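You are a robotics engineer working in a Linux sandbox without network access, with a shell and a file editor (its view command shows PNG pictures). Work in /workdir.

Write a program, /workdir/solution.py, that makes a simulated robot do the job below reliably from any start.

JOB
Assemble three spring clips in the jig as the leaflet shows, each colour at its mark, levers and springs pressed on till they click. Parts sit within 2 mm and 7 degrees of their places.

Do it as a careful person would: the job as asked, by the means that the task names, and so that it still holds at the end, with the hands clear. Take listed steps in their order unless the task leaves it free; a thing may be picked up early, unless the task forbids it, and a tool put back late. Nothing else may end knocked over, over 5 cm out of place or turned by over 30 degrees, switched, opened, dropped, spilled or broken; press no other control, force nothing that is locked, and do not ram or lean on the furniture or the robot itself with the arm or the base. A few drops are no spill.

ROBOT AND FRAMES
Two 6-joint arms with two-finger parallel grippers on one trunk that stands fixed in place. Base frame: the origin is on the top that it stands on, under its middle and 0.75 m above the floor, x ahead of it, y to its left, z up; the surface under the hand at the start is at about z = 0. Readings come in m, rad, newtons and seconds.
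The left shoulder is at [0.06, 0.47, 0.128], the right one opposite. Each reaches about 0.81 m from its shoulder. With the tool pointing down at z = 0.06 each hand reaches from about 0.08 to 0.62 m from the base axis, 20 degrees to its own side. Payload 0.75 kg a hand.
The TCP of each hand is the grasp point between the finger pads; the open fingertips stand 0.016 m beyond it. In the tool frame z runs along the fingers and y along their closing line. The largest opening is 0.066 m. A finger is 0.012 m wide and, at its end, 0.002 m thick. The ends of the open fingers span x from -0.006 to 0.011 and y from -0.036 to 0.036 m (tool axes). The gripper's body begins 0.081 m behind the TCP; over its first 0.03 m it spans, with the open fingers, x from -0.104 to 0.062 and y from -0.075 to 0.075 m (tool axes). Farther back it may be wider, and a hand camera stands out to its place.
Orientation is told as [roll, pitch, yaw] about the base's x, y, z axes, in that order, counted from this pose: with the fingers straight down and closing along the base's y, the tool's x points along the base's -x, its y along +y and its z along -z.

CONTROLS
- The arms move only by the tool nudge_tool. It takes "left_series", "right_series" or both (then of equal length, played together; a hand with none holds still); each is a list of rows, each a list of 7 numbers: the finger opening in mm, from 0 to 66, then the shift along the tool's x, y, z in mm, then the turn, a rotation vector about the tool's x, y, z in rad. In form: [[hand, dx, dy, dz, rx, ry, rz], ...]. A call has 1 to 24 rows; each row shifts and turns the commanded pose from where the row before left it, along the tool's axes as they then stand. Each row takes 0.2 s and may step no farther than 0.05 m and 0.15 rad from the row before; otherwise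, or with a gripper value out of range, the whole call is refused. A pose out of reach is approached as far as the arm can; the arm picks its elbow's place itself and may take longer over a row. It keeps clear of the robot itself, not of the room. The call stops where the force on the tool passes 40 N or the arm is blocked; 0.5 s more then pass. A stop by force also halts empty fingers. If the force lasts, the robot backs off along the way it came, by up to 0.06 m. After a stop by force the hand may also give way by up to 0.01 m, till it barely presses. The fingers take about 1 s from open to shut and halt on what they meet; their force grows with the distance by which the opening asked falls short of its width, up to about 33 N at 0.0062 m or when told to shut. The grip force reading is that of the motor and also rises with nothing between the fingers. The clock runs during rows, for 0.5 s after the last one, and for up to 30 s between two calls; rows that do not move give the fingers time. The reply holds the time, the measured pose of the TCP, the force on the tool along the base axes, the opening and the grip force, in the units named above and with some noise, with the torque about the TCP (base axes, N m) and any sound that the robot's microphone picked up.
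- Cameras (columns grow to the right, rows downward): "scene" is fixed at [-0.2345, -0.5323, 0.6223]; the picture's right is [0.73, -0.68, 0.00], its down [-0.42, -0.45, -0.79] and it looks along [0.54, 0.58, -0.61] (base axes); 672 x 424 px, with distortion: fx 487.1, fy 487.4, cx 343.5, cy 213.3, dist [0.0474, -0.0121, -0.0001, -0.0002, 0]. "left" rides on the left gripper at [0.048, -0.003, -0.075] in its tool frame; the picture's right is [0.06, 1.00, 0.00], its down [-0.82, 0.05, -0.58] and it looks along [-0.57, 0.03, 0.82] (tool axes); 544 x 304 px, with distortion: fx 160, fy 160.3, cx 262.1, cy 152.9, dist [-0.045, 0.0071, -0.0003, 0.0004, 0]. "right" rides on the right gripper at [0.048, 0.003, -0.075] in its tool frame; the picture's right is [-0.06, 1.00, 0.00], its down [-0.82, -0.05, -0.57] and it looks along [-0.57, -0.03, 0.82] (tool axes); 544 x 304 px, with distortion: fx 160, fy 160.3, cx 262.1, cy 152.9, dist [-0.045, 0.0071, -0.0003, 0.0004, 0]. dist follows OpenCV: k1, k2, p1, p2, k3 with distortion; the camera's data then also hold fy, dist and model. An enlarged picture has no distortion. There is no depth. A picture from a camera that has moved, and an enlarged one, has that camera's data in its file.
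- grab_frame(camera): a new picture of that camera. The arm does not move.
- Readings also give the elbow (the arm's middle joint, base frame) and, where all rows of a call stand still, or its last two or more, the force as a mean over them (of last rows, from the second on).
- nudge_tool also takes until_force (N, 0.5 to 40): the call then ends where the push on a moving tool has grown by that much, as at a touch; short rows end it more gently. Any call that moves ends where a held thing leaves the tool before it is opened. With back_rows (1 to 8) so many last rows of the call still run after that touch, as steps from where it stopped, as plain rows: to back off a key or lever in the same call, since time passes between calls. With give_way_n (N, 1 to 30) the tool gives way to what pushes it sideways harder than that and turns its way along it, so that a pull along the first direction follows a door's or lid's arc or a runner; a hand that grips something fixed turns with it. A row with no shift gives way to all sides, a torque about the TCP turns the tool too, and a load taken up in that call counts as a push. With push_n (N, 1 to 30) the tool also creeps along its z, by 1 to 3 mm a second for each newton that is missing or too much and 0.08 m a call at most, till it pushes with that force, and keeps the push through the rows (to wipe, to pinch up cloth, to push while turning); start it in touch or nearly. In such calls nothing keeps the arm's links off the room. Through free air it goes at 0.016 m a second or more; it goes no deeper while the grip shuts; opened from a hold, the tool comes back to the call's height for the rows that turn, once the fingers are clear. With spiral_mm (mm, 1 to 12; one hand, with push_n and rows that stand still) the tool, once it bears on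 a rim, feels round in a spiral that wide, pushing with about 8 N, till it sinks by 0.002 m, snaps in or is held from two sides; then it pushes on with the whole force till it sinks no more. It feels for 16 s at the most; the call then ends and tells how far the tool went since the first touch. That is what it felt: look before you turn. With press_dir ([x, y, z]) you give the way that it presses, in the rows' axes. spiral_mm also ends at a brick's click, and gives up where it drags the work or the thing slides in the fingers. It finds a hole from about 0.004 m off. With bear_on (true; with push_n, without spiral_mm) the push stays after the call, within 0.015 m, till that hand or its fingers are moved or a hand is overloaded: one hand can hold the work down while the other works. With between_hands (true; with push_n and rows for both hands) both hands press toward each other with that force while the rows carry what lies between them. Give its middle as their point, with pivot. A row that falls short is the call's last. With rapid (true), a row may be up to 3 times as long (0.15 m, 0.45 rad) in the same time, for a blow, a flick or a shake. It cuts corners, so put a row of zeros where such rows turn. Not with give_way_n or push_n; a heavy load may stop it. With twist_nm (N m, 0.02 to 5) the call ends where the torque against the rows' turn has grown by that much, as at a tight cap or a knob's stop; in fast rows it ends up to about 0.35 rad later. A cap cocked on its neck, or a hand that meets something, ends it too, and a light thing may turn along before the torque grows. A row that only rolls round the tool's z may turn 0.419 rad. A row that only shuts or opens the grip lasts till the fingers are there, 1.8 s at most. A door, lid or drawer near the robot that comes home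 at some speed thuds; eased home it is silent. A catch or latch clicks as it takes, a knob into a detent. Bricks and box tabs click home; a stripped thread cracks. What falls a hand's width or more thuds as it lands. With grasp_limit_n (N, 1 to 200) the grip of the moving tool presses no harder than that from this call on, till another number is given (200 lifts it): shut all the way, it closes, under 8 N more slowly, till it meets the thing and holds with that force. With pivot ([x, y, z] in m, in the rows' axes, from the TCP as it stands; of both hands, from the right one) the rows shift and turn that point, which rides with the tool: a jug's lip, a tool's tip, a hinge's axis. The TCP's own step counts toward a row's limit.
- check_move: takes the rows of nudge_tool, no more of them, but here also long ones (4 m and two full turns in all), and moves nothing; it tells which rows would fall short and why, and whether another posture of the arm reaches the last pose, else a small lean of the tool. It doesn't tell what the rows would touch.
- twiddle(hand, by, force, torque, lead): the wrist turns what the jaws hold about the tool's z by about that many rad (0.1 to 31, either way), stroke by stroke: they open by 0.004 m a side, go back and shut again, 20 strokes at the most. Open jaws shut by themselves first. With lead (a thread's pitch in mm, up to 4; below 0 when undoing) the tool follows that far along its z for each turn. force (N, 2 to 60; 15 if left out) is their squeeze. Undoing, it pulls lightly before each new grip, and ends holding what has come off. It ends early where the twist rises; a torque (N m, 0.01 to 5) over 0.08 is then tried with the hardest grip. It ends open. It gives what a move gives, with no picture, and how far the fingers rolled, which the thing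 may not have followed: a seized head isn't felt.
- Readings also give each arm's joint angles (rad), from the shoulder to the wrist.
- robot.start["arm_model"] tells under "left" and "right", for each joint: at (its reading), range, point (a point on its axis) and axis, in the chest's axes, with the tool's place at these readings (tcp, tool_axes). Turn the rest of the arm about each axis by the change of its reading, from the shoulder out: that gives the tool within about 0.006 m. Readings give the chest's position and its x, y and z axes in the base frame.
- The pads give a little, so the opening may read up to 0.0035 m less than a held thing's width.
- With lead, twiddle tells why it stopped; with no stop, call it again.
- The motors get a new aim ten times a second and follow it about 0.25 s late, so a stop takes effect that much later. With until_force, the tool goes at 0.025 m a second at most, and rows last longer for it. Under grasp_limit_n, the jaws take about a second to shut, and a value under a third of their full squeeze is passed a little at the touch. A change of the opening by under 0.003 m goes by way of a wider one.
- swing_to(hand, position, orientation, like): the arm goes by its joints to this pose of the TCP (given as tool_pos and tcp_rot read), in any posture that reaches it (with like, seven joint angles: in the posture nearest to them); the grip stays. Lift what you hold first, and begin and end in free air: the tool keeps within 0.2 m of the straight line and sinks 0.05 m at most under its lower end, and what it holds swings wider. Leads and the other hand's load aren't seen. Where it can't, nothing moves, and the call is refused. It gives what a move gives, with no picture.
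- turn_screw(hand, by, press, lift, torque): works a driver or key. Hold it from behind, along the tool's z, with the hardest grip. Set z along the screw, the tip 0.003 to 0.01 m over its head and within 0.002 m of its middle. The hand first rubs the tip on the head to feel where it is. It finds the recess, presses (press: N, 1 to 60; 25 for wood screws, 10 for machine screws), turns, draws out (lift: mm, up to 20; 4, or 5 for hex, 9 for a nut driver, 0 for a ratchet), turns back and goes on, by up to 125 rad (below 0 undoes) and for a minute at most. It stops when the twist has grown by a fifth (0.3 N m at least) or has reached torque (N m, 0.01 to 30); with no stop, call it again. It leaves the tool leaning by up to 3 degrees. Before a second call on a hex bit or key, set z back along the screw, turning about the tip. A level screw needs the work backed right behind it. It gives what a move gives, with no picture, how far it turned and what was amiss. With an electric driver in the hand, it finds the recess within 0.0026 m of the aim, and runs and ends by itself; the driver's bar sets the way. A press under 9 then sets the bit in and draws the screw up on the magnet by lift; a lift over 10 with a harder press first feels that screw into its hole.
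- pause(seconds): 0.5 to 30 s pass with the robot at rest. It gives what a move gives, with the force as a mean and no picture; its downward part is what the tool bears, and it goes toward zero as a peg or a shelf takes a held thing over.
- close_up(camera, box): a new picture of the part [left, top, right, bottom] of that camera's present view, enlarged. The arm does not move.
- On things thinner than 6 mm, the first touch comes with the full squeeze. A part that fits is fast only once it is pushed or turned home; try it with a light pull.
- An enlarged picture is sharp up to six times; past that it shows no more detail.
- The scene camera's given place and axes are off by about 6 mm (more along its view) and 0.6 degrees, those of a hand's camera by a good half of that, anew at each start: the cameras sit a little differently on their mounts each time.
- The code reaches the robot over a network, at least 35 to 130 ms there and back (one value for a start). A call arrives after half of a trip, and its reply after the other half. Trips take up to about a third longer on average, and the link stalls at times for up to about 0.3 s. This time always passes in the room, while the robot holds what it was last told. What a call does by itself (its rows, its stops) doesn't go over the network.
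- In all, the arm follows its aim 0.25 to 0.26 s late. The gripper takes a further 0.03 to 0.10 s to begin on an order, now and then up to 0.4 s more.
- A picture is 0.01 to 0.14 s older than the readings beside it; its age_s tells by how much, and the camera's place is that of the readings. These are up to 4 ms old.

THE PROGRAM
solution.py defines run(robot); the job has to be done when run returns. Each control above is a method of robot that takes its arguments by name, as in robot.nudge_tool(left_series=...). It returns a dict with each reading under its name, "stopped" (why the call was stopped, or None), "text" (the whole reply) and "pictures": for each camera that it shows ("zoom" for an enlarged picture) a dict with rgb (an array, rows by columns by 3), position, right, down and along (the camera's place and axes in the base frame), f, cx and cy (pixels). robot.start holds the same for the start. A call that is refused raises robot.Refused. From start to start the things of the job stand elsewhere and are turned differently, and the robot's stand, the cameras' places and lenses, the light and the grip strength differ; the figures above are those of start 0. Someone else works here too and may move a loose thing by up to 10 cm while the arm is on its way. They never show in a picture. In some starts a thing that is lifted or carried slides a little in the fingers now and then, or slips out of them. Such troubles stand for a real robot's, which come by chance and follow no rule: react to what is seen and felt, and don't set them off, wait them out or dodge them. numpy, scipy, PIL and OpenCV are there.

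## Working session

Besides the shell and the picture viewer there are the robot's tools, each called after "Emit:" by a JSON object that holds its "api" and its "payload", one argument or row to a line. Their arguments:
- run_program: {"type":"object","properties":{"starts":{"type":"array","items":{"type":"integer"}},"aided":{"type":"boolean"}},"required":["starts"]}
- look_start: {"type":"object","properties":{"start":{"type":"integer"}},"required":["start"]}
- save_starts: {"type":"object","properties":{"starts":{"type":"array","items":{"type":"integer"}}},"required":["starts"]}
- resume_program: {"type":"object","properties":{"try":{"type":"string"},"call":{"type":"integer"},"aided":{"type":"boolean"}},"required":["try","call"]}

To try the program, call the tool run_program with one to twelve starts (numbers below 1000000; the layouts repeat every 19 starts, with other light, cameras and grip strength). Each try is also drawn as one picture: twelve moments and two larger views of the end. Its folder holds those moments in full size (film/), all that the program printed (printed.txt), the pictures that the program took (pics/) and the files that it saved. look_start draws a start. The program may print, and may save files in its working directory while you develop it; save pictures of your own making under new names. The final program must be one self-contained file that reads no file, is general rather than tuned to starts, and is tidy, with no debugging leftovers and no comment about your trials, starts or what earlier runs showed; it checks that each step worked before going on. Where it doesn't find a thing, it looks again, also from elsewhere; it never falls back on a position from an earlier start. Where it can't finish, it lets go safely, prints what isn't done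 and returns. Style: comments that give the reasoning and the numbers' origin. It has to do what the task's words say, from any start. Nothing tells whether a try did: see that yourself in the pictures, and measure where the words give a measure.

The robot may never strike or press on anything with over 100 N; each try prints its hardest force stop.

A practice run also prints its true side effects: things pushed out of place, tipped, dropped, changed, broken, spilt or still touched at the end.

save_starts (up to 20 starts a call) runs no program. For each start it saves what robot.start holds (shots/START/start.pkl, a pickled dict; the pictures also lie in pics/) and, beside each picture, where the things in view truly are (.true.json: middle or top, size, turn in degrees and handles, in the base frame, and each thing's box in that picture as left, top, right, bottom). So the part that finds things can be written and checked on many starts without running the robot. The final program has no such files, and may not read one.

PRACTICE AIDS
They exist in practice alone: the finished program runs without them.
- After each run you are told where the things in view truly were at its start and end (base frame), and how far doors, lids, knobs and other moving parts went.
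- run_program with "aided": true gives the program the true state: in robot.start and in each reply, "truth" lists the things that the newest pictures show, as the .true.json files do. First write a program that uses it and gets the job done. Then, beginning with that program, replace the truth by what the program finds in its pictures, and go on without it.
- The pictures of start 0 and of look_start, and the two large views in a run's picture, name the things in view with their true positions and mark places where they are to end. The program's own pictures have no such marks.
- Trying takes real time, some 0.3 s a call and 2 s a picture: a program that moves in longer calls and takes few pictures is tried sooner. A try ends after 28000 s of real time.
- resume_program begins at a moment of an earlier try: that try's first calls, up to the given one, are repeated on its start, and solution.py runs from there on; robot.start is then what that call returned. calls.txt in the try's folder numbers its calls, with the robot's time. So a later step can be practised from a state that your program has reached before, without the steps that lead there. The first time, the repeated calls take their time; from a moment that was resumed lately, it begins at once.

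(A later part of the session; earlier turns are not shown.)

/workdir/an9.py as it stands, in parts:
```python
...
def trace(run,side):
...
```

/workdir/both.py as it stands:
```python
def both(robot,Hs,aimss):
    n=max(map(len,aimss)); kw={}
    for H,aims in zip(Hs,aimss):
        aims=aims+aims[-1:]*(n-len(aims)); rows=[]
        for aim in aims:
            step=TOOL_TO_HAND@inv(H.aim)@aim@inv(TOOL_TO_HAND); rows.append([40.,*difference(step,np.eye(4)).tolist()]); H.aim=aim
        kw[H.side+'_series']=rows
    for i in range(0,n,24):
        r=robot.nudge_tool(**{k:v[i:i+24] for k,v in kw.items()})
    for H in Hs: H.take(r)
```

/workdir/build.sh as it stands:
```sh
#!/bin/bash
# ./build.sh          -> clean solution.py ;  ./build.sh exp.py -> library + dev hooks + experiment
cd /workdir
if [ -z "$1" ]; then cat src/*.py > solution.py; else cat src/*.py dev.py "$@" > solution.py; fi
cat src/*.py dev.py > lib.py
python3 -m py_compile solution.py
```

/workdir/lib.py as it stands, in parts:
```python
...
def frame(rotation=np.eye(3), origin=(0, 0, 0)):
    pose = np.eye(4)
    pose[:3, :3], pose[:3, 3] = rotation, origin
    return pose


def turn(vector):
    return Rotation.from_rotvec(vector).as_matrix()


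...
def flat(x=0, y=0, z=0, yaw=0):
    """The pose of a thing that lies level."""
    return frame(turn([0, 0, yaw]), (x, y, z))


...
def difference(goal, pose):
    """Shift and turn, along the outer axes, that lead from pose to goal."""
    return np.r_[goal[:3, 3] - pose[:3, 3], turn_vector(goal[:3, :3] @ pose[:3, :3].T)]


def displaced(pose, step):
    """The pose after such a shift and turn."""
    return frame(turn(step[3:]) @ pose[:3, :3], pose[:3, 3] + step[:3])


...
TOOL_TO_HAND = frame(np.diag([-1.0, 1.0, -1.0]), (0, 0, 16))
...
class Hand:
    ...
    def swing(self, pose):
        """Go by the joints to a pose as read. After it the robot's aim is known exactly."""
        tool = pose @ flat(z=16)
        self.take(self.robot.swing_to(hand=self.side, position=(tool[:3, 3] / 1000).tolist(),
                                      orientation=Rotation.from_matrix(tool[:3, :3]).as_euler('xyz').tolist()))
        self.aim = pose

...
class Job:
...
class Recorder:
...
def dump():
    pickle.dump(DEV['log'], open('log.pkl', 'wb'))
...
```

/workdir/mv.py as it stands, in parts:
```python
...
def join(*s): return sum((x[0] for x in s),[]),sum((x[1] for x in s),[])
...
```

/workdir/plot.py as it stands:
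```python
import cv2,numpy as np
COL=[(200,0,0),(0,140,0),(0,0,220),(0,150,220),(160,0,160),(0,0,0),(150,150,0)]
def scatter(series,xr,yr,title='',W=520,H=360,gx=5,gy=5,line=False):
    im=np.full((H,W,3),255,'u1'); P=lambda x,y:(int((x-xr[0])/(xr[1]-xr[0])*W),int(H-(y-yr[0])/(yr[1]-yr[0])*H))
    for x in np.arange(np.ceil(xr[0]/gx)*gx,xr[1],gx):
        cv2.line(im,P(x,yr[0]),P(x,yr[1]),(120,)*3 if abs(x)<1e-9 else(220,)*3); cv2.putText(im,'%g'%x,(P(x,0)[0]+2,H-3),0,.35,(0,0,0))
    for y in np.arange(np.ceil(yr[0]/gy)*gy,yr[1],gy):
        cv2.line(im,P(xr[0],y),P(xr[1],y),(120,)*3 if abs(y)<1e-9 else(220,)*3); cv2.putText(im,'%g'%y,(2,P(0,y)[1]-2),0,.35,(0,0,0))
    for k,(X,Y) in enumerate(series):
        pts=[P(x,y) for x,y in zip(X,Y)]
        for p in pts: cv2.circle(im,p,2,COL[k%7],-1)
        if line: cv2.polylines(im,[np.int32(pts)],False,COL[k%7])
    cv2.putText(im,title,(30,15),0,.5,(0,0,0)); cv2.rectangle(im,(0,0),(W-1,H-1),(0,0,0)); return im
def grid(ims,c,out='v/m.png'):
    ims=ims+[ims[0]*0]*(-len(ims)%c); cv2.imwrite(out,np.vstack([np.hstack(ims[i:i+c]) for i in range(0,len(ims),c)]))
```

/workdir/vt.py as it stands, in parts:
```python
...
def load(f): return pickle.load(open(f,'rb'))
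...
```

```bash
cd /workdir && python3 - <<'E'
from an9 import *
DR=np.array([1.5,17,5.5,1.7,3.5,1.5])
G=[]
for run in('016_start5','016_start18'):
  for side in('left','right'):
    T=[o for o in trace(run,side) if o['n']==2]
    for p in range(5):
        rows=[]
        for j in(0,3,4,5):
            S=[o for o in T[p*70:p*70+70] if abs(o['mv'][j])>1.5]
            r=np.array([o['q'][j]-o['qa'][j]+np.sign(o['mv'][j])*DR[j] for o in S]); r-=r.mean()
            for o,e in zip(S,r):
                t=o['aim']@flat(z=16); Jt=o['J'].copy(); Jt[:3]+=np.cross(Jt[3:].T,16*t[:3,2]).T
                rows.append(np.r_[e,np.linalg.inv(Jt)[j]*[1e3,1e3,1e3,1,1,1],t[:3,3],Rotation.from_matrix(t[:3,:3]).as_euler('xyz')*1e3])
        G.append((p,np.array(rows)))
ims=[]
for k in range(6):
    fr=np.linspace(0.05,2.5,600) if k<3 else np.linspace(0.02,.7,600)
    P=0
    for p,R in G:
        if k in(3,4) and p in(2,3): continue
        w=R[:,1+k]; P=P+abs(np.exp(2j*np.pi*fr[:,None]*R[:,7+k])@(w*R[:,0]))**2/((w*R[:,0])**2).sum()
    P/=len(G); print(k,'peak quantum',1/fr[P.argmax()],P.max())
    ims.append(scatter([(fr,P)],(0,fr[-1]),(0,P.max()*1.1),'axis %d'%k,gx=.25 if k<3 else .1,gy=1,line=True,H=250))
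grid(ims,3)
E
```

```text
0 peak quantum 0.418486044643169 2.1517943560058987
1 peak quantum 4.593558282208589 2.23411504986332
2 peak quantum 0.9359374999999999 1.7534918034034999
3 peak quantum 9.51095585900286 1.2666799207364183
4 peak quantum 2.601407105011726 1.125713989201849
5 peak quantum 4.369073668854852 1.548203519042619
```

View /workdir/v/m.png

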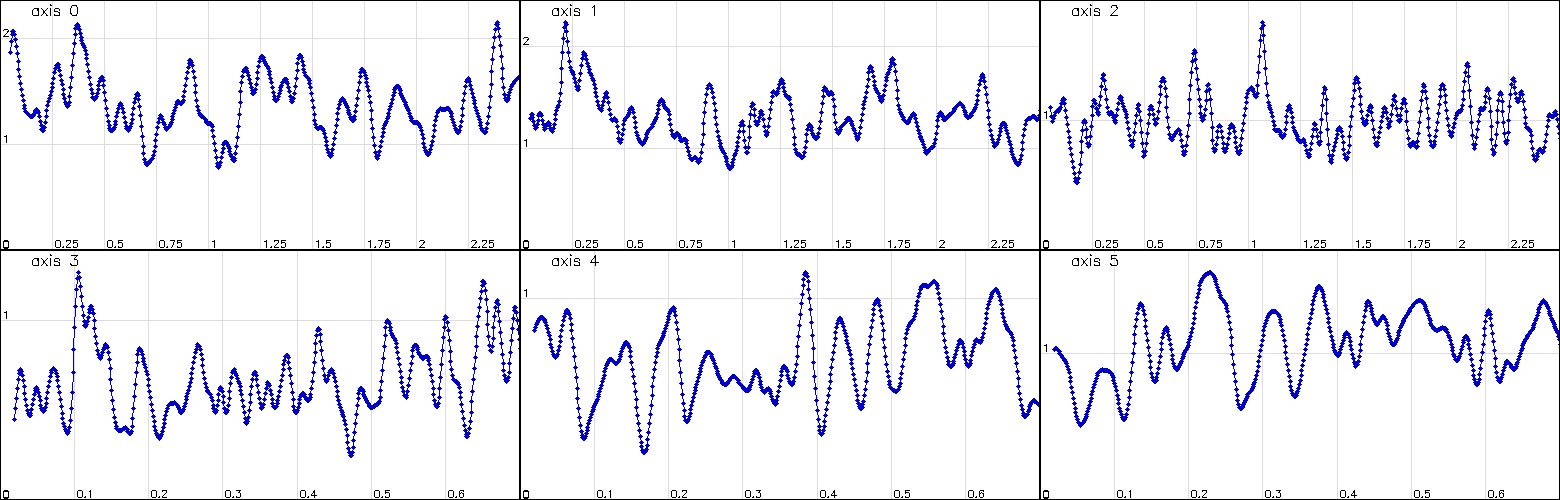

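```bash
cd /workdir && python3 - <<'E'
from an9 import *
DR=np.array([1.5,17,5.5,1.7,3.5,1.5])
ims=[]
for mode in('lead','step'):
  rows=[]
  for run in('016_start5','016_start18'):
   for side in('left','right'):
    T=trace(run,side)
    for a,o in zip(T,T[1:]):
        if o['n']!=2: continue
        for j in(0,3,4,5):
            if abs(o['mv'][j])<1.5: continue
            e=o['q'][j]-o['qa'][j]+np.sign(o['mv'][j])*DR[j]
            t=o['aim']@flat(z=16); p=a['read' if mode=='lead' else 'aim']@flat(z=16); Jt=o['J'].copy(); Jt[:3]+=np.cross(Jt[3:].T,16*t[:3,2]).T
            d=difference(t,p); w=np.linalg.inv(Jt)[j]*[1e3,1e3,1e3,1,1,1]; Rm=p[:3,:3]
            rows.append(np.r_[e,w[:3]@Rm,w[3:]@Rm,d[:3]@Rm,d[3:]@Rm*1e3])
  R=np.array(rows)
  for k in range(6):
    fr=np.linspace(0.05,2.5,600) if k<3 else np.linspace(0.02,.7,600)
    w=R[:,1+k]; P=abs(np.exp(2j*np.pi*fr[:,None]*R[:,7+k])@(w*R[:,0]))**2/((w*R[:,0])**2).sum()
    print(mode,k,'peak quantum',1/fr[P.argmax()],P.max())
    ims.append(scatter([(fr,P)],(0,fr[-1]),(0,P.max()*1.1),mode+' axis %d'%k,gx=.25 if k<3 else .1,gy=5,line=True,H=200))
grid(ims,3)
E
```

```text
lead 0 peak quantum 20.0 13.47844122849548
lead 1 peak quantum 20.0 10.904662148653326
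lead 2 peak quantum 0.5101780086875052 7.995702432543325
lead 3 peak quantum 1.8599018816369624 6.624746132301962
lead 4 peak quantum 10.169779286926996 9.919233224526517
lead 5 peak quantum 8.842633599055212 20.242045694521014
step 0 peak quantum 20.0 23.203627987230334
step 1 peak quantum 20.0 13.129728889766785
step 2 peak quantum 20.0 10.957682523855224
step 3 peak quantum 1.9376334346897848 5.699974305891488
step 4 peak quantum 50.0 19.115067082306474
step 5 peak quantum 50.0 16.343056133918235
```

View /workdir/v/m.png

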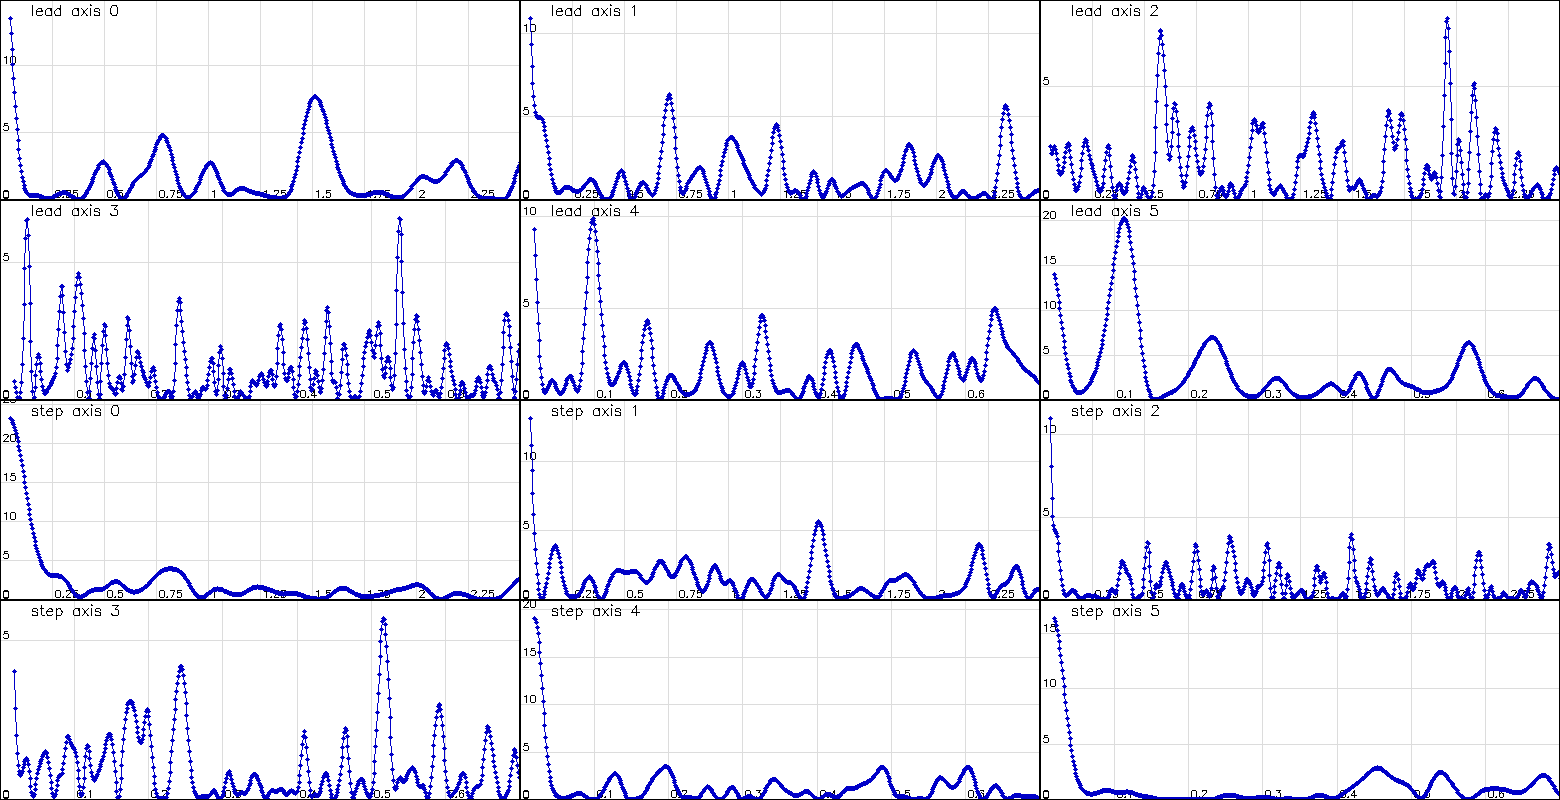

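```bash
cd /workdir && cat > exp.py <<'E'
def run(robot):
    robot=Recorder(robot); rng=np.random.default_rng(1)
    try:
        J=Job(robot); Hs=J.hands
        for H,s in zip(Hs,(1,-1)): H.swing(flat(90,130*s,100))
        A=[H.aim@flat(z=16) for H in Hs]
        def go(d): both(robot,Hs,[[displaced(a,np.array(d))@flat(z=-16)]*3 for a in A])
        for k,u in ((5,1e-3),(0,.25),(4,1e-3)):
            for t in np.r_[0:30,30:-30:-1,-30:1]: go(np.eye(6)[k]*t*u)
            x=0
            for i in range(70):
                x+=rng.choice([-1,1],p=[.5+x/80,.5-x/80])*rng.choice([1,2,3,4,6,8,10,14]); go(np.eye(6)[k]*x*u)
            go(np.zeros(6))
    finally: dump()
E
./build.sh both.py exp.py
```

```text
(no output)
```

Emit:
{"api": "run_program", "payload": {
  "starts": [5]
}}

```text
start 5: the program ran to its end; ended at 702 s after 578 calls; force stops 0; side effects: none; picture: runs/018_start5/film.png
truly, at the start (base frame, m): large clip base middle [0.321, 0.269, 0.021], turned -27.0 degrees; large clip base middle [0.298, 0.227, 0.021], turned 148.0 degrees; large clip base middle [0.28, 0.181, 0.021], turned -31.0 degrees; red clip lever middle [0.154, -0.196, 0.017], turned -23.0 degrees; large clip spring middle [0.348, 0.043, 0.006], turned -169.0 degrees; yellow clip lever middle [0.125, -0.237, 0.017], turned -17.0 degrees; large clip spring middle [0.347, -0.149, 0.006], turned -64.0 degrees; blue clip lever middle [0.16, -0.148, 0.017], turned 162.0 degrees; large clip spring middle [0.3, -0.177, 0.006], turned -85.0 degrees; ribbed parts board middle [0.3, 0.225, 0.008], turned -119.0 degrees; leaflet middle [0.544, -0.014, 0.133], turned -80.0 degrees; ribbed parts board middle [0.146, -0.194, 0.008], turned -110.0 degrees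; brass thumb nut middle [0.245, 0.45, 0.009], turned 90.0 degrees; brass thumb nut middle [0.18, 0.45, 0.009], turned 90.0 degrees; thick black washer middle [0.41, 0.463, 0.016], turned -90.0 degrees; copper sprue bush middle [0.41, 0.515, 0.019], turned -90.0 degrees
truly, at the end (base frame, m): large clip base middle [0.321, 0.269, 0.021], turned -27.0 degrees; large clip base middle [0.298, 0.227, 0.021], turned 148.0 degrees; large clip base middle [0.28, 0.181, 0.021], turned -31.0 degrees; red clip lever middle [0.154, -0.196, 0.017], turned -23.0 degrees; large clip spring middle [0.348, 0.043, 0.006], turned -169.0 degrees; yellow clip lever middle [0.125, -0.237, 0.017], turned -17.0 degrees; large clip spring middle [0.347, -0.149, 0.006], turned -64.0 degrees; blue clip lever middle [0.16, -0.148, 0.017], turned 162.0 degrees; large clip spring middle [0.3, -0.177, 0.006], turned -85.0 degrees; ribbed parts board middle [0.146, -0.194, 0.008], turned -110.0 degrees; ribbed parts board middle [0.3, 0.225, 0.008], turned -119.0 degrees; brass thumb nut middle [0.18, 0.45, 0.009], turned 90.0 degrees; brass thumb nut middle [0.245, 0.45, 0.009], turned 90.0 degrees; black core insert middle [0.18, 0.525, 0.008], turned -87.0 degrees; brass core insert middle [0.25, 0.525, 0.008], turned -80.0 degrees
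```

```bash
cd /workdir && python3 - <<'E'
from an9 import *
ims=[]
for side in('left','right'):
    T=[o for o in trace('018_start5',side) if o['n']==3]
    a0=T[0]['aim']@flat(z=16); sc=np.array([4,4,4,1e3,1e3,1e3])
    A=np.array([difference(o['aim']@flat(z=16),a0)*sc for o in T]); R=np.array([difference(o['read']@flat(z=16),a0)*sc for o in T])
    for n,k in enumerate((5,0,4)):
        i=np.arange(192*n,192*n+192)
        ims.append(scatter([(i-i[0],R[i,k]),(i-i[0],A[i,k])],(0,192),(-40,40),side+' axis %d'%k,W=900,H=380,gx=10,gy=10,line=True))
grid([ims[k//2+3*(k%2)] for k in range(6)],2)
E
```

```text
(no output)
```

View /workdir/v/m.png

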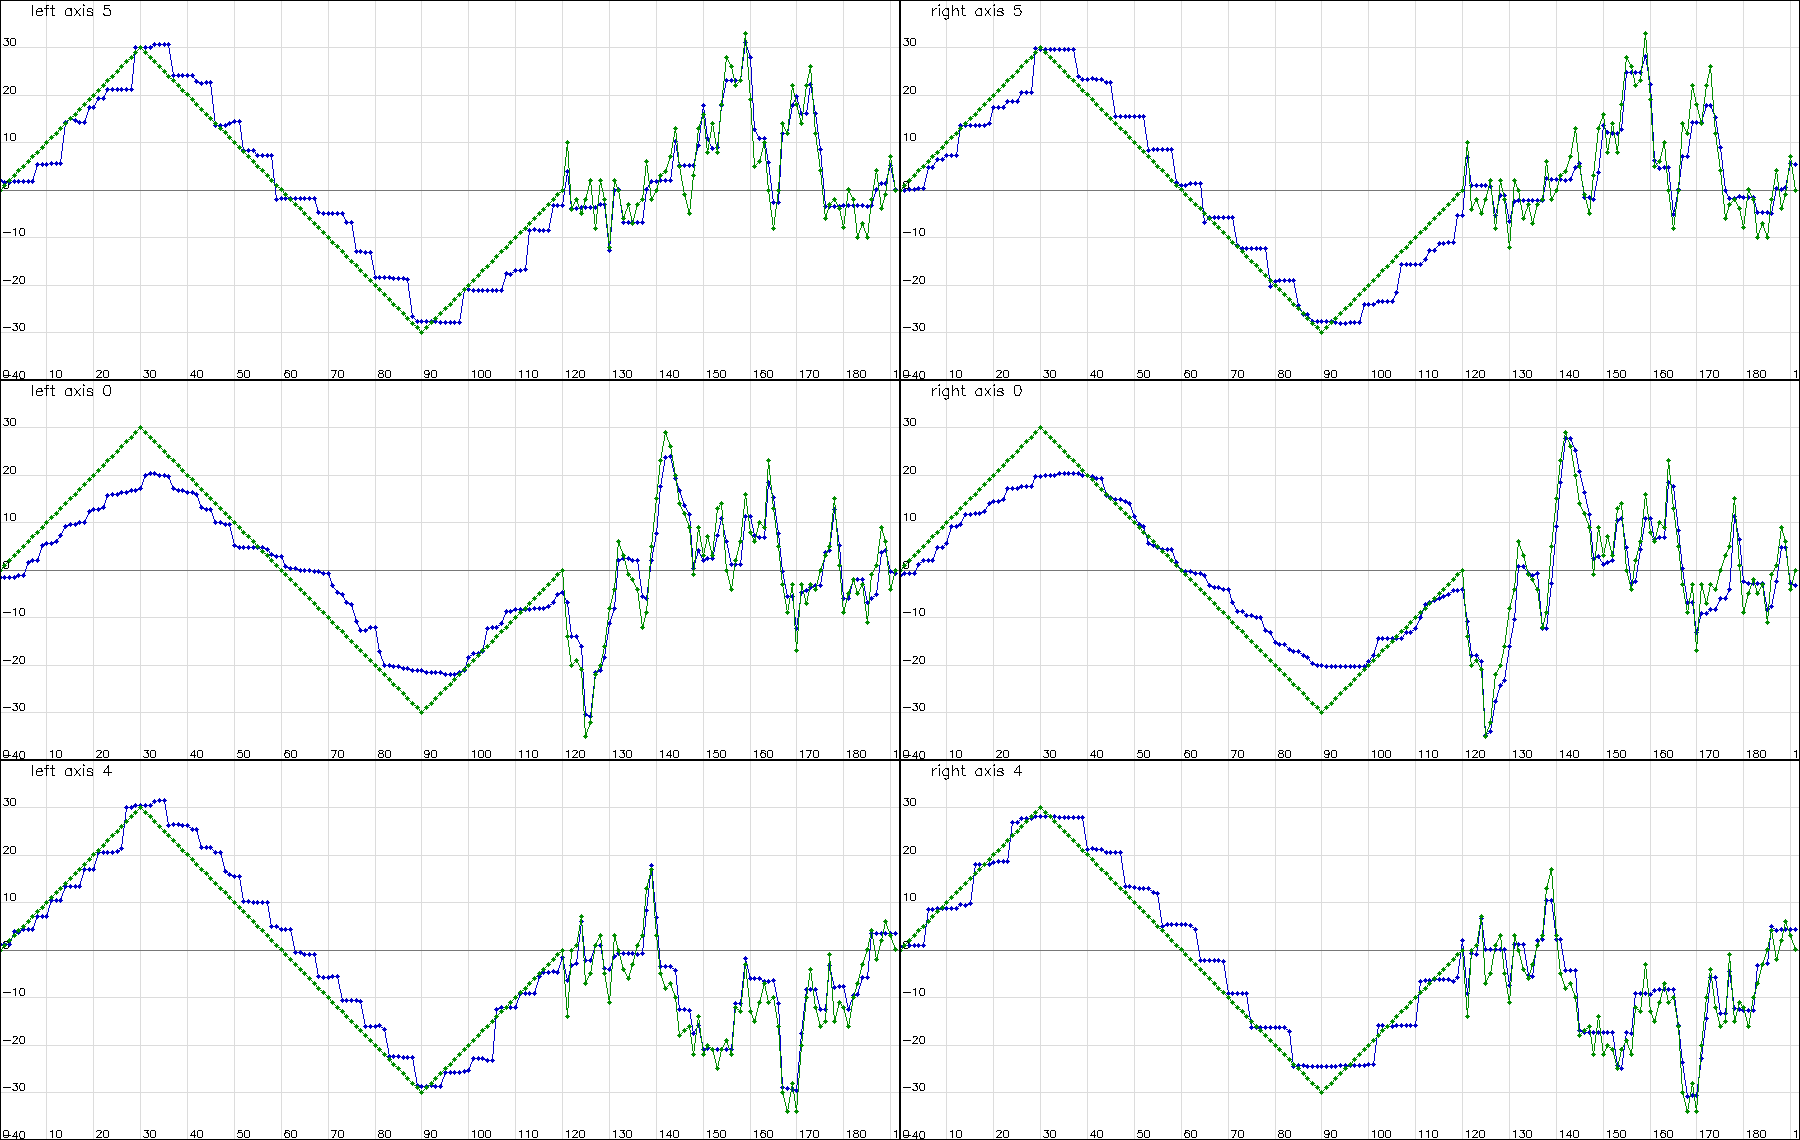

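```bash
cd /workdir && sed -n '1,4p;200,201p' runs/018_start5/calls.txt | cut -c1-400; sed -n '20p' runs/016_start5/calls.txt | cut -c1-600; python3 - <<'E'
from an9 import *
f=lambda v:' '.join('%5.1f'%x for x in v)
T=[o for o in trace('018_start5','left') if o['n']==3]
for o in T[192:285:3]: print(f((o['aim']@flat(z=16))[:3,3]),'|',f((o['read']@flat(z=16))[:3,3]),'| lag',f(o['qa']-o['q']),'|',f(o['r']['left_mean force']))
E
```

```text
1 1.5 s swing_to
2 3.5 s swing_to
3 5.1 s nudge_tool
4 6.3 s nudge_tool
200 243.9 s nudge_tool
201 245.1 s nudge_tool
20 22.3 s nudge_tool
 90.0 130.0 116.0 |  89.6 131.4 110.6 | lag  -0.6 -13.8  -2.6  -0.4  -2.1  -0.6 |  -0.0   1.1  -1.4
 90.7 130.0 116.0 |  89.6 131.4 110.8 | lag  -2.8 -13.5  -2.3  -0.3  -2.9  -2.8 |   0.2   0.0  -0.2
 91.5 130.0 116.0 |  90.4 131.3 110.9 | lag  -2.7 -13.9  -1.4  -0.3  -3.8  -4.6 |  -0.1   0.0  -1.0
 92.2 130.0 116.0 |  91.3 131.5 111.0 | lag  -2.2 -13.2  -1.9  -0.3  -4.0  -3.5 |  -0.3  -0.7   0.2
 93.0 130.0 116.0 |  91.5 131.7 110.9 | lag  -3.8 -12.7  -2.8  -0.1  -3.9  -5.4 |   0.0  -0.1   0.2
 93.7 130.0 116.0 |  92.4 132.0 110.9 | lag  -3.2 -12.0  -3.7  -0.3  -3.9  -4.5 |  -0.2  -1.2   0.6
 94.5 130.0 116.0 |  92.5 132.1 110.8 | lag  -5.1 -11.7  -4.4  -0.2  -3.6  -6.5 |  -0.1  -0.8   0.1
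 95.2 130.0 116.0 |  93.2 132.1 110.5 | lag  -5.0 -12.2  -4.9  -0.6  -2.9  -5.9 |  -0.4  -0.1   0.6
 96.0 130.0 116.0 |  94.0 132.0 110.7 | lag  -5.1 -12.0  -4.4  -0.3  -3.2  -5.7 |  -0.9   1.8  -0.3
 96.7 130.0 116.0 |  94.1 131.9 110.8 | lag  -7.0 -11.9  -4.2  -0.4  -3.3  -8.1 |  -0.3   0.6  -0.0
 97.5 130.0 116.0 |  94.3 131.8 110.9 | lag  -8.7 -11.7  -4.1  -0.2  -3.4 -10.0 |  -0.5   0.6  -0.1
 96.7 130.0 116.0 |  95.1 131.8 111.1 | lag  -4.7 -12.1  -2.9   0.8  -4.4  -4.9 |   0.0   1.1  -0.3
 96.0 130.0 116.0 |  94.9 131.8 110.9 | lag  -3.0 -12.6  -2.9   0.6  -4.1  -3.0 |  -0.1  -1.4   1.1
 95.2 130.0 116.0 |  94.2 132.1 110.8 | lag  -2.7 -12.2  -3.9   0.5  -4.1  -2.6 |   0.5  -0.6   0.5
 94.5 130.0 116.0 |  94.0 132.2 110.7 | lag  -1.2 -12.3  -4.1   0.7  -3.9  -0.9 |   0.5  -2.0  -0.1
 93.7 130.0 116.0 |  93.2 132.0 110.7 | lag  -1.7 -13.7  -2.4   1.2  -5.5  -1.3 |   0.2   0.8  -0.5
 93.0 130.0 116.0 |  92.4 131.7 111.1 | lag  -1.7 -13.7  -0.9   0.8  -6.4  -1.6 |   0.1   1.5   0.1
 92.2 130.0 116.0 |  91.2 131.4 110.8 | lag  -3.2 -14.9  -0.4   1.0  -5.7  -3.9 |   0.1  -1.0   0.6
 91.5 130.0 116.0 |  91.2 131.6 110.6 | lag  -1.0 -14.6  -1.6   1.0  -4.6  -1.7 |  -0.1  -1.1   0.5
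 90.7 130.0 116.0 |  91.1 131.5 110.8 | lag   0.9 -15.1  -0.3   0.9  -5.8   0.3 |  -0.1   0.3  -0.6
 90.0 130.0 116.0 |  90.7 131.3 111.0 | lag   1.8 -15.3   0.7   1.1  -6.2   1.0 |   0.1   0.3   0.4
 89.2 130.0 116.0 |  90.1 131.5 110.7 | lag   2.3 -15.5  -0.1   1.1  -5.8   1.5 |   0.4  -0.2  -0.1
 88.5 130.0 116.0 |  90.0 131.4 110.9 | lag   4.2 -15.5   0.6   1.0  -6.2   3.5 |   0.1   0.7  -0.4
 87.7 130.0 116.0 |  89.8 131.7 110.8 | lag   5.8 -15.2  -0.2   1.1  -6.2   5.6 |   0.1   0.8  -0.8
 87.0 130.0 116.0 |  88.8 131.7 110.6 | lag   5.2 -15.5  -0.5   1.0  -5.8   4.4 |   0.9  -1.5   1.3
 86.2 130.0 116.0 |  88.2 131.7 110.7 | lag   5.6 -15.4  -0.3   0.9  -6.1   4.9 |   0.5   0.2  -0.1
 85.5 130.0 116.0 |  86.8 131.8 110.6 | lag   4.0 -15.5  -0.5   0.5  -6.5   3.4 |   0.7  -1.9   1.1
 84.7 130.0 116.0 |  85.7 131.7 110.4 | lag   2.7 -16.1  -0.6   0.8  -6.1   2.4 |   0.5  -0.6   0.4
 84.0 130.0 116.0 |  84.9 131.9 110.2 | lag   2.7 -15.3  -2.2   0.6  -4.6   2.6 |   0.5  -1.7   0.7
 83.2 130.0 116.0 |  84.8 131.9 110.2 | lag   4.7 -15.5  -2.0   0.5  -4.6   4.7 |   0.3   0.1  -0.3
 82.5 130.0 116.0 |  84.7 131.8 110.3 | lag   6.5 -15.7  -1.4   0.7  -4.8   7.5 |   0.7  -0.2  -0.3
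```

```bash
cd /workdir && cat > an10.py <<'E'
from an9 import *
DR=np.array([1.5,17,5.5,1.7,3.5,1.5])
def score(run,side,row=lambda w:w,absr=None,lo=0,hi=10**9):
    log=pickle.load(open(f'runs/{run}/log.pkl','rb')); T=CACHE.setdefault((run,side),None) or CACHE.__setitem__((run,side),{o['i']:o for o in trace(run,side)}) or CACHE[(run,side)]
    E={j:[] for j in(0,3,4,5)}
    for i,(n,kw,r) in enumerate(log):
        if n=='swing_to' and kw['hand']==side: aim=T[i]['aim']
        if n=='nudge_tool':
            for w in kw.get(side+'_series',[]):
                w=row(np.array(w)); aim=aim@inv(TOOL_TO_HAND)@frame(turn(w[4:]),w[1:4])@TOOL_TO_HAND
            if absr: aim=absr(aim)
            o=T[i]; lag=np.linalg.solve(o['J'],difference(aim,o['read']))*1e3
            for j in E:
                if abs(o['mv'][j])>1.5 and o['n']<4 and lo<=i<hi: E[j].append(lag[j]-np.sign(o['mv'][j])*DR[j])
    return np.array([np.std(e) for e in E.values()])
CACHE={}
def q(up,ur,fn=np.round): return lambda w:np.r_[w[0],fn(w[1:4]/up)*up,fn(w[4:]/ur)*ur]
def ab(up,ur):
    def f(T):
        t=T@flat(z=16); e=Rotation.from_matrix(t[:3,:3]).as_euler('xyz')
        return frame(Rotation.from_euler('xyz',np.round(e/ur)*ur).as_matrix(),np.round(t[:3,3]/up)*up)@flat(z=-16)
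    return f
if __name__=='__main__':
  for name,k in [('none',{}),('.1,1e-3',dict(row=q(.1,1e-3))),('.1,1e-4',dict(row=q(.1,1e-4))),('1e-3,1e-3',dict(row=q(.001,1e-3))),('trunc .1,1e-4',dict(row=q(.1,1e-4,np.trunc))),('.1,.1deg',dict(row=q(.1,np.radians(.1)))),('abs .1 1e-3',dict(absr=ab(.1,1e-3))),('abs .1 1e-6',dict(absr=ab(.1,1e-6)))]:
    print('%-14s'%name,*[score(r,s,**k).round(1) for r,s in(('016_start5','left'),('016_start18','right'),('018_start5','left'))])
E
python3 an10.py
```

```text
none           [2.7 2.6 5.5 4.3] [2.2 2.8 4.5 3.8] [2.2 2.6 5.  2.9]
.1,1e-3        [2.6 2.8 5.  4.5] [3.  4.1 4.6 9. ] [2.  2.6 5.  2.8]
.1,1e-4        [2.6 2.6 4.8 4.3] [2.1 2.8 4.4 3.7] [2.  2.6 5.  2.8]
1e-3,1e-3      [2.7 2.8 5.5 4.6] [3.  4.1 4.7 8.9] [2.2 2.6 5.  2.9]
trunc .1,1e-4  [4.8 2.5 4.7 5.4] [3.6 2.5 5.2 4.7] [2.  2.7 5.  3. ]
.1,.1deg       [ 3.5  6.  10.6  8.5] [2.5 4.7 6.9 6.4] [2.8 7.6 5.  7.2]
abs .1 1e-3    [3.  3.  5.8 4.7] [3.4 3.4 5.3 5.4] [3.9 2.6 5.  4.9]
abs .1 1e-6    [2.6 2.6 5.8 4.3] [2.3 2.8 4.8 4. ] [3.9 2.6 5.  4.9]
```

```bash
cd /workdir && sed -i 's/for w in kw.get(side+.._series.,\[\]): aim=aim@inv(TOOL_TO_HAND)@frame(turn(w\[4:\]),w\[1:4\])@TOOL_TO_HAND/XX/' an9.py && python3 - <<'E'
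s=open('/workdir/an9.py').read().replace("frame(turn(w[4:]),w[1:4])","frame(turn(np.round(w[4:],4)),np.round(w[1:4],1))"); open('/workdir/an9.py','w').write(s)
E
python3 - <<'E'
from an9 import *
ims=[]
def tau(o,side):
    r=o['r']; J=o['J'].copy(); J[:3]+=np.cross(J[3:].T,16*o['read'][:3,2]).T; J[:3]/=1e3
    return -J.T@np.r_[r.get(side+'_mean force',r[side+'_wrist_force']),r[side+'_moment']]
for side in('left','right'):
    T=[o for o in trace('018_start5',side) if o['n']==3]
    for n,j,g in((0,5,100),(1,0,20),(2,3,100)):
        S=T[192*n:192*n+192]; i=np.arange(192)
        ims.append(scatter([(i,[o['qa'][j]-o['q'][j] for o in S]),(i,[tau(o,side)[j]*g for o in S])],(0,192),(-15,15),side+' j%d lag (blue), torque*%d (green)'%(j,g),W=900,H=330,gx=10,gy=5,line=True))
grid([ims[k//2+3*(k%2)] for k in range(6)],2)
E
```

```text
(no output)
```

View /workdir/v/m.png

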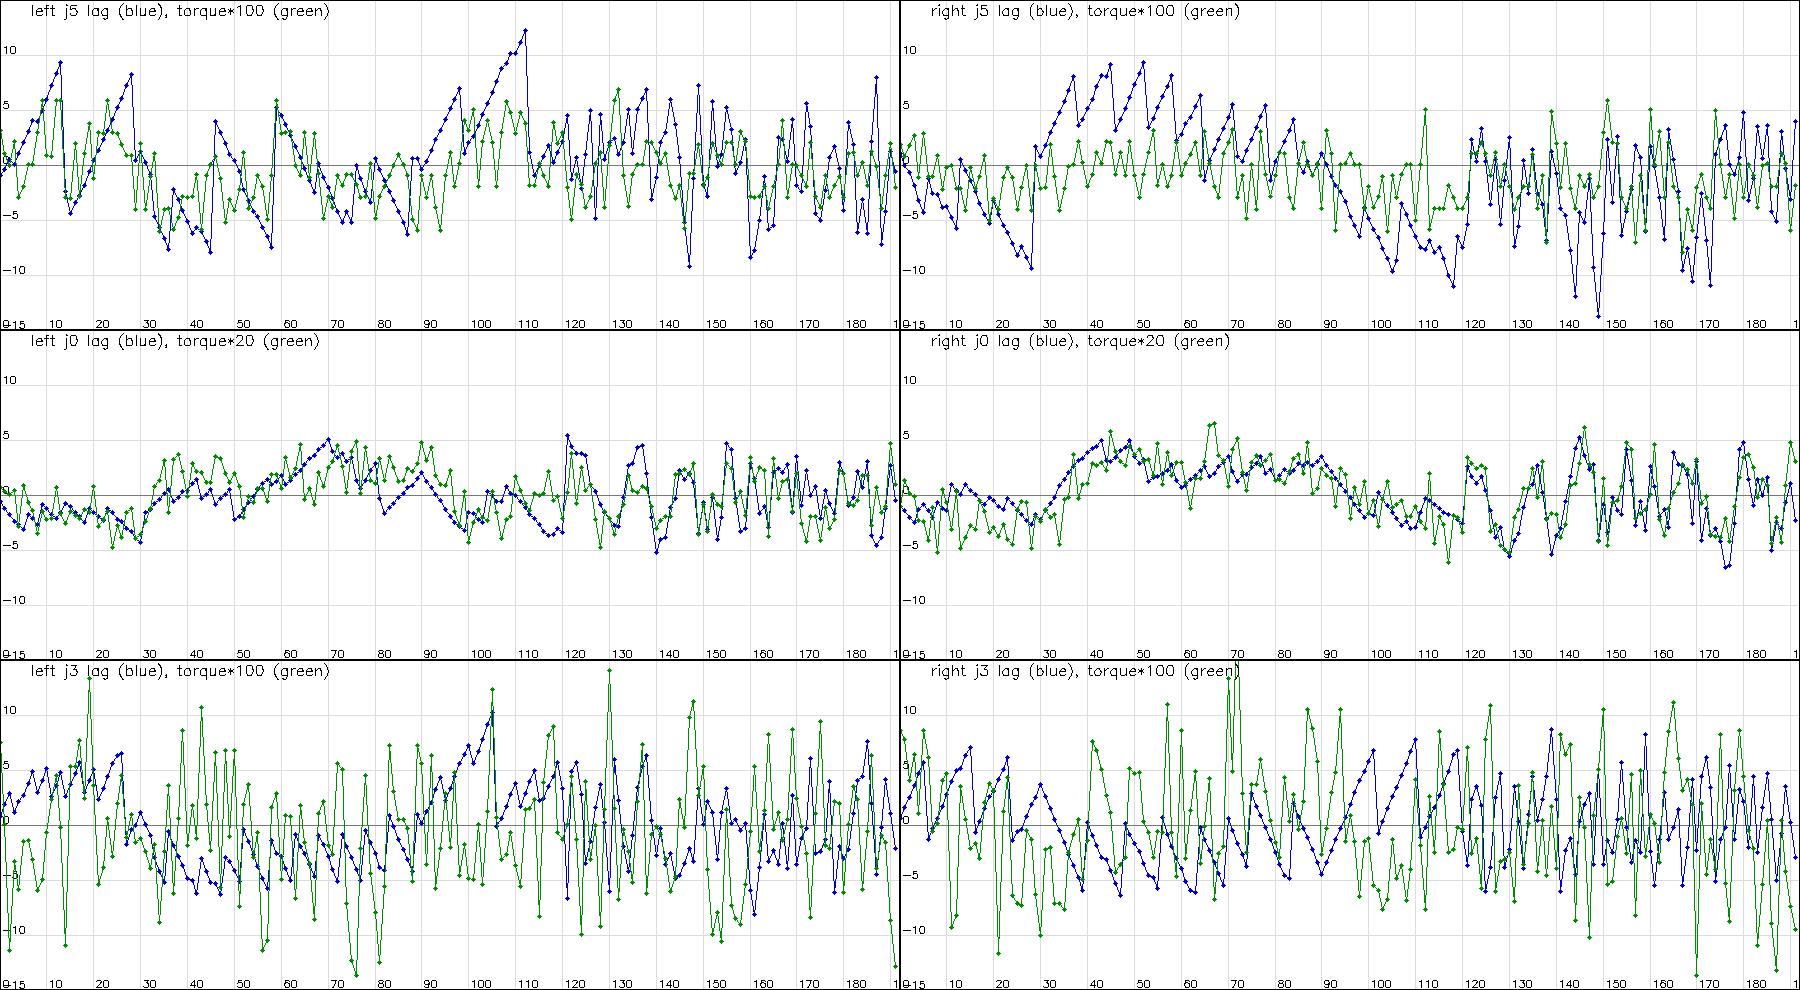

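```bash
cd /workdir && python3 - <<'E'
from an9 import *
ims=[]
for side in('left','right'):
    T=[o for o in trace('018_start5',side) if o['n']==3]
    for n in range(3):
        S=T[192*n:192*n+192]; i=np.arange(192)
        E=np.array([difference(o['read']@flat(z=16),o['aim']@flat(z=16))*[4,4,4,1e3,1e3,1e3] for o in S])
        ims.append(scatter([(i,E[:,k]) for k in(0,1,4,5)],(0,192),(-15,15),side+' phase %d: read-aim x*4 blue, y*4 green, pitch red, yaw orange'%n,W=900,H=330,gx=10,gy=4,line=True))
grid([ims[k//2+3*(k%2)] for k in range(6)],2)
E
```

```text
(no output)
```

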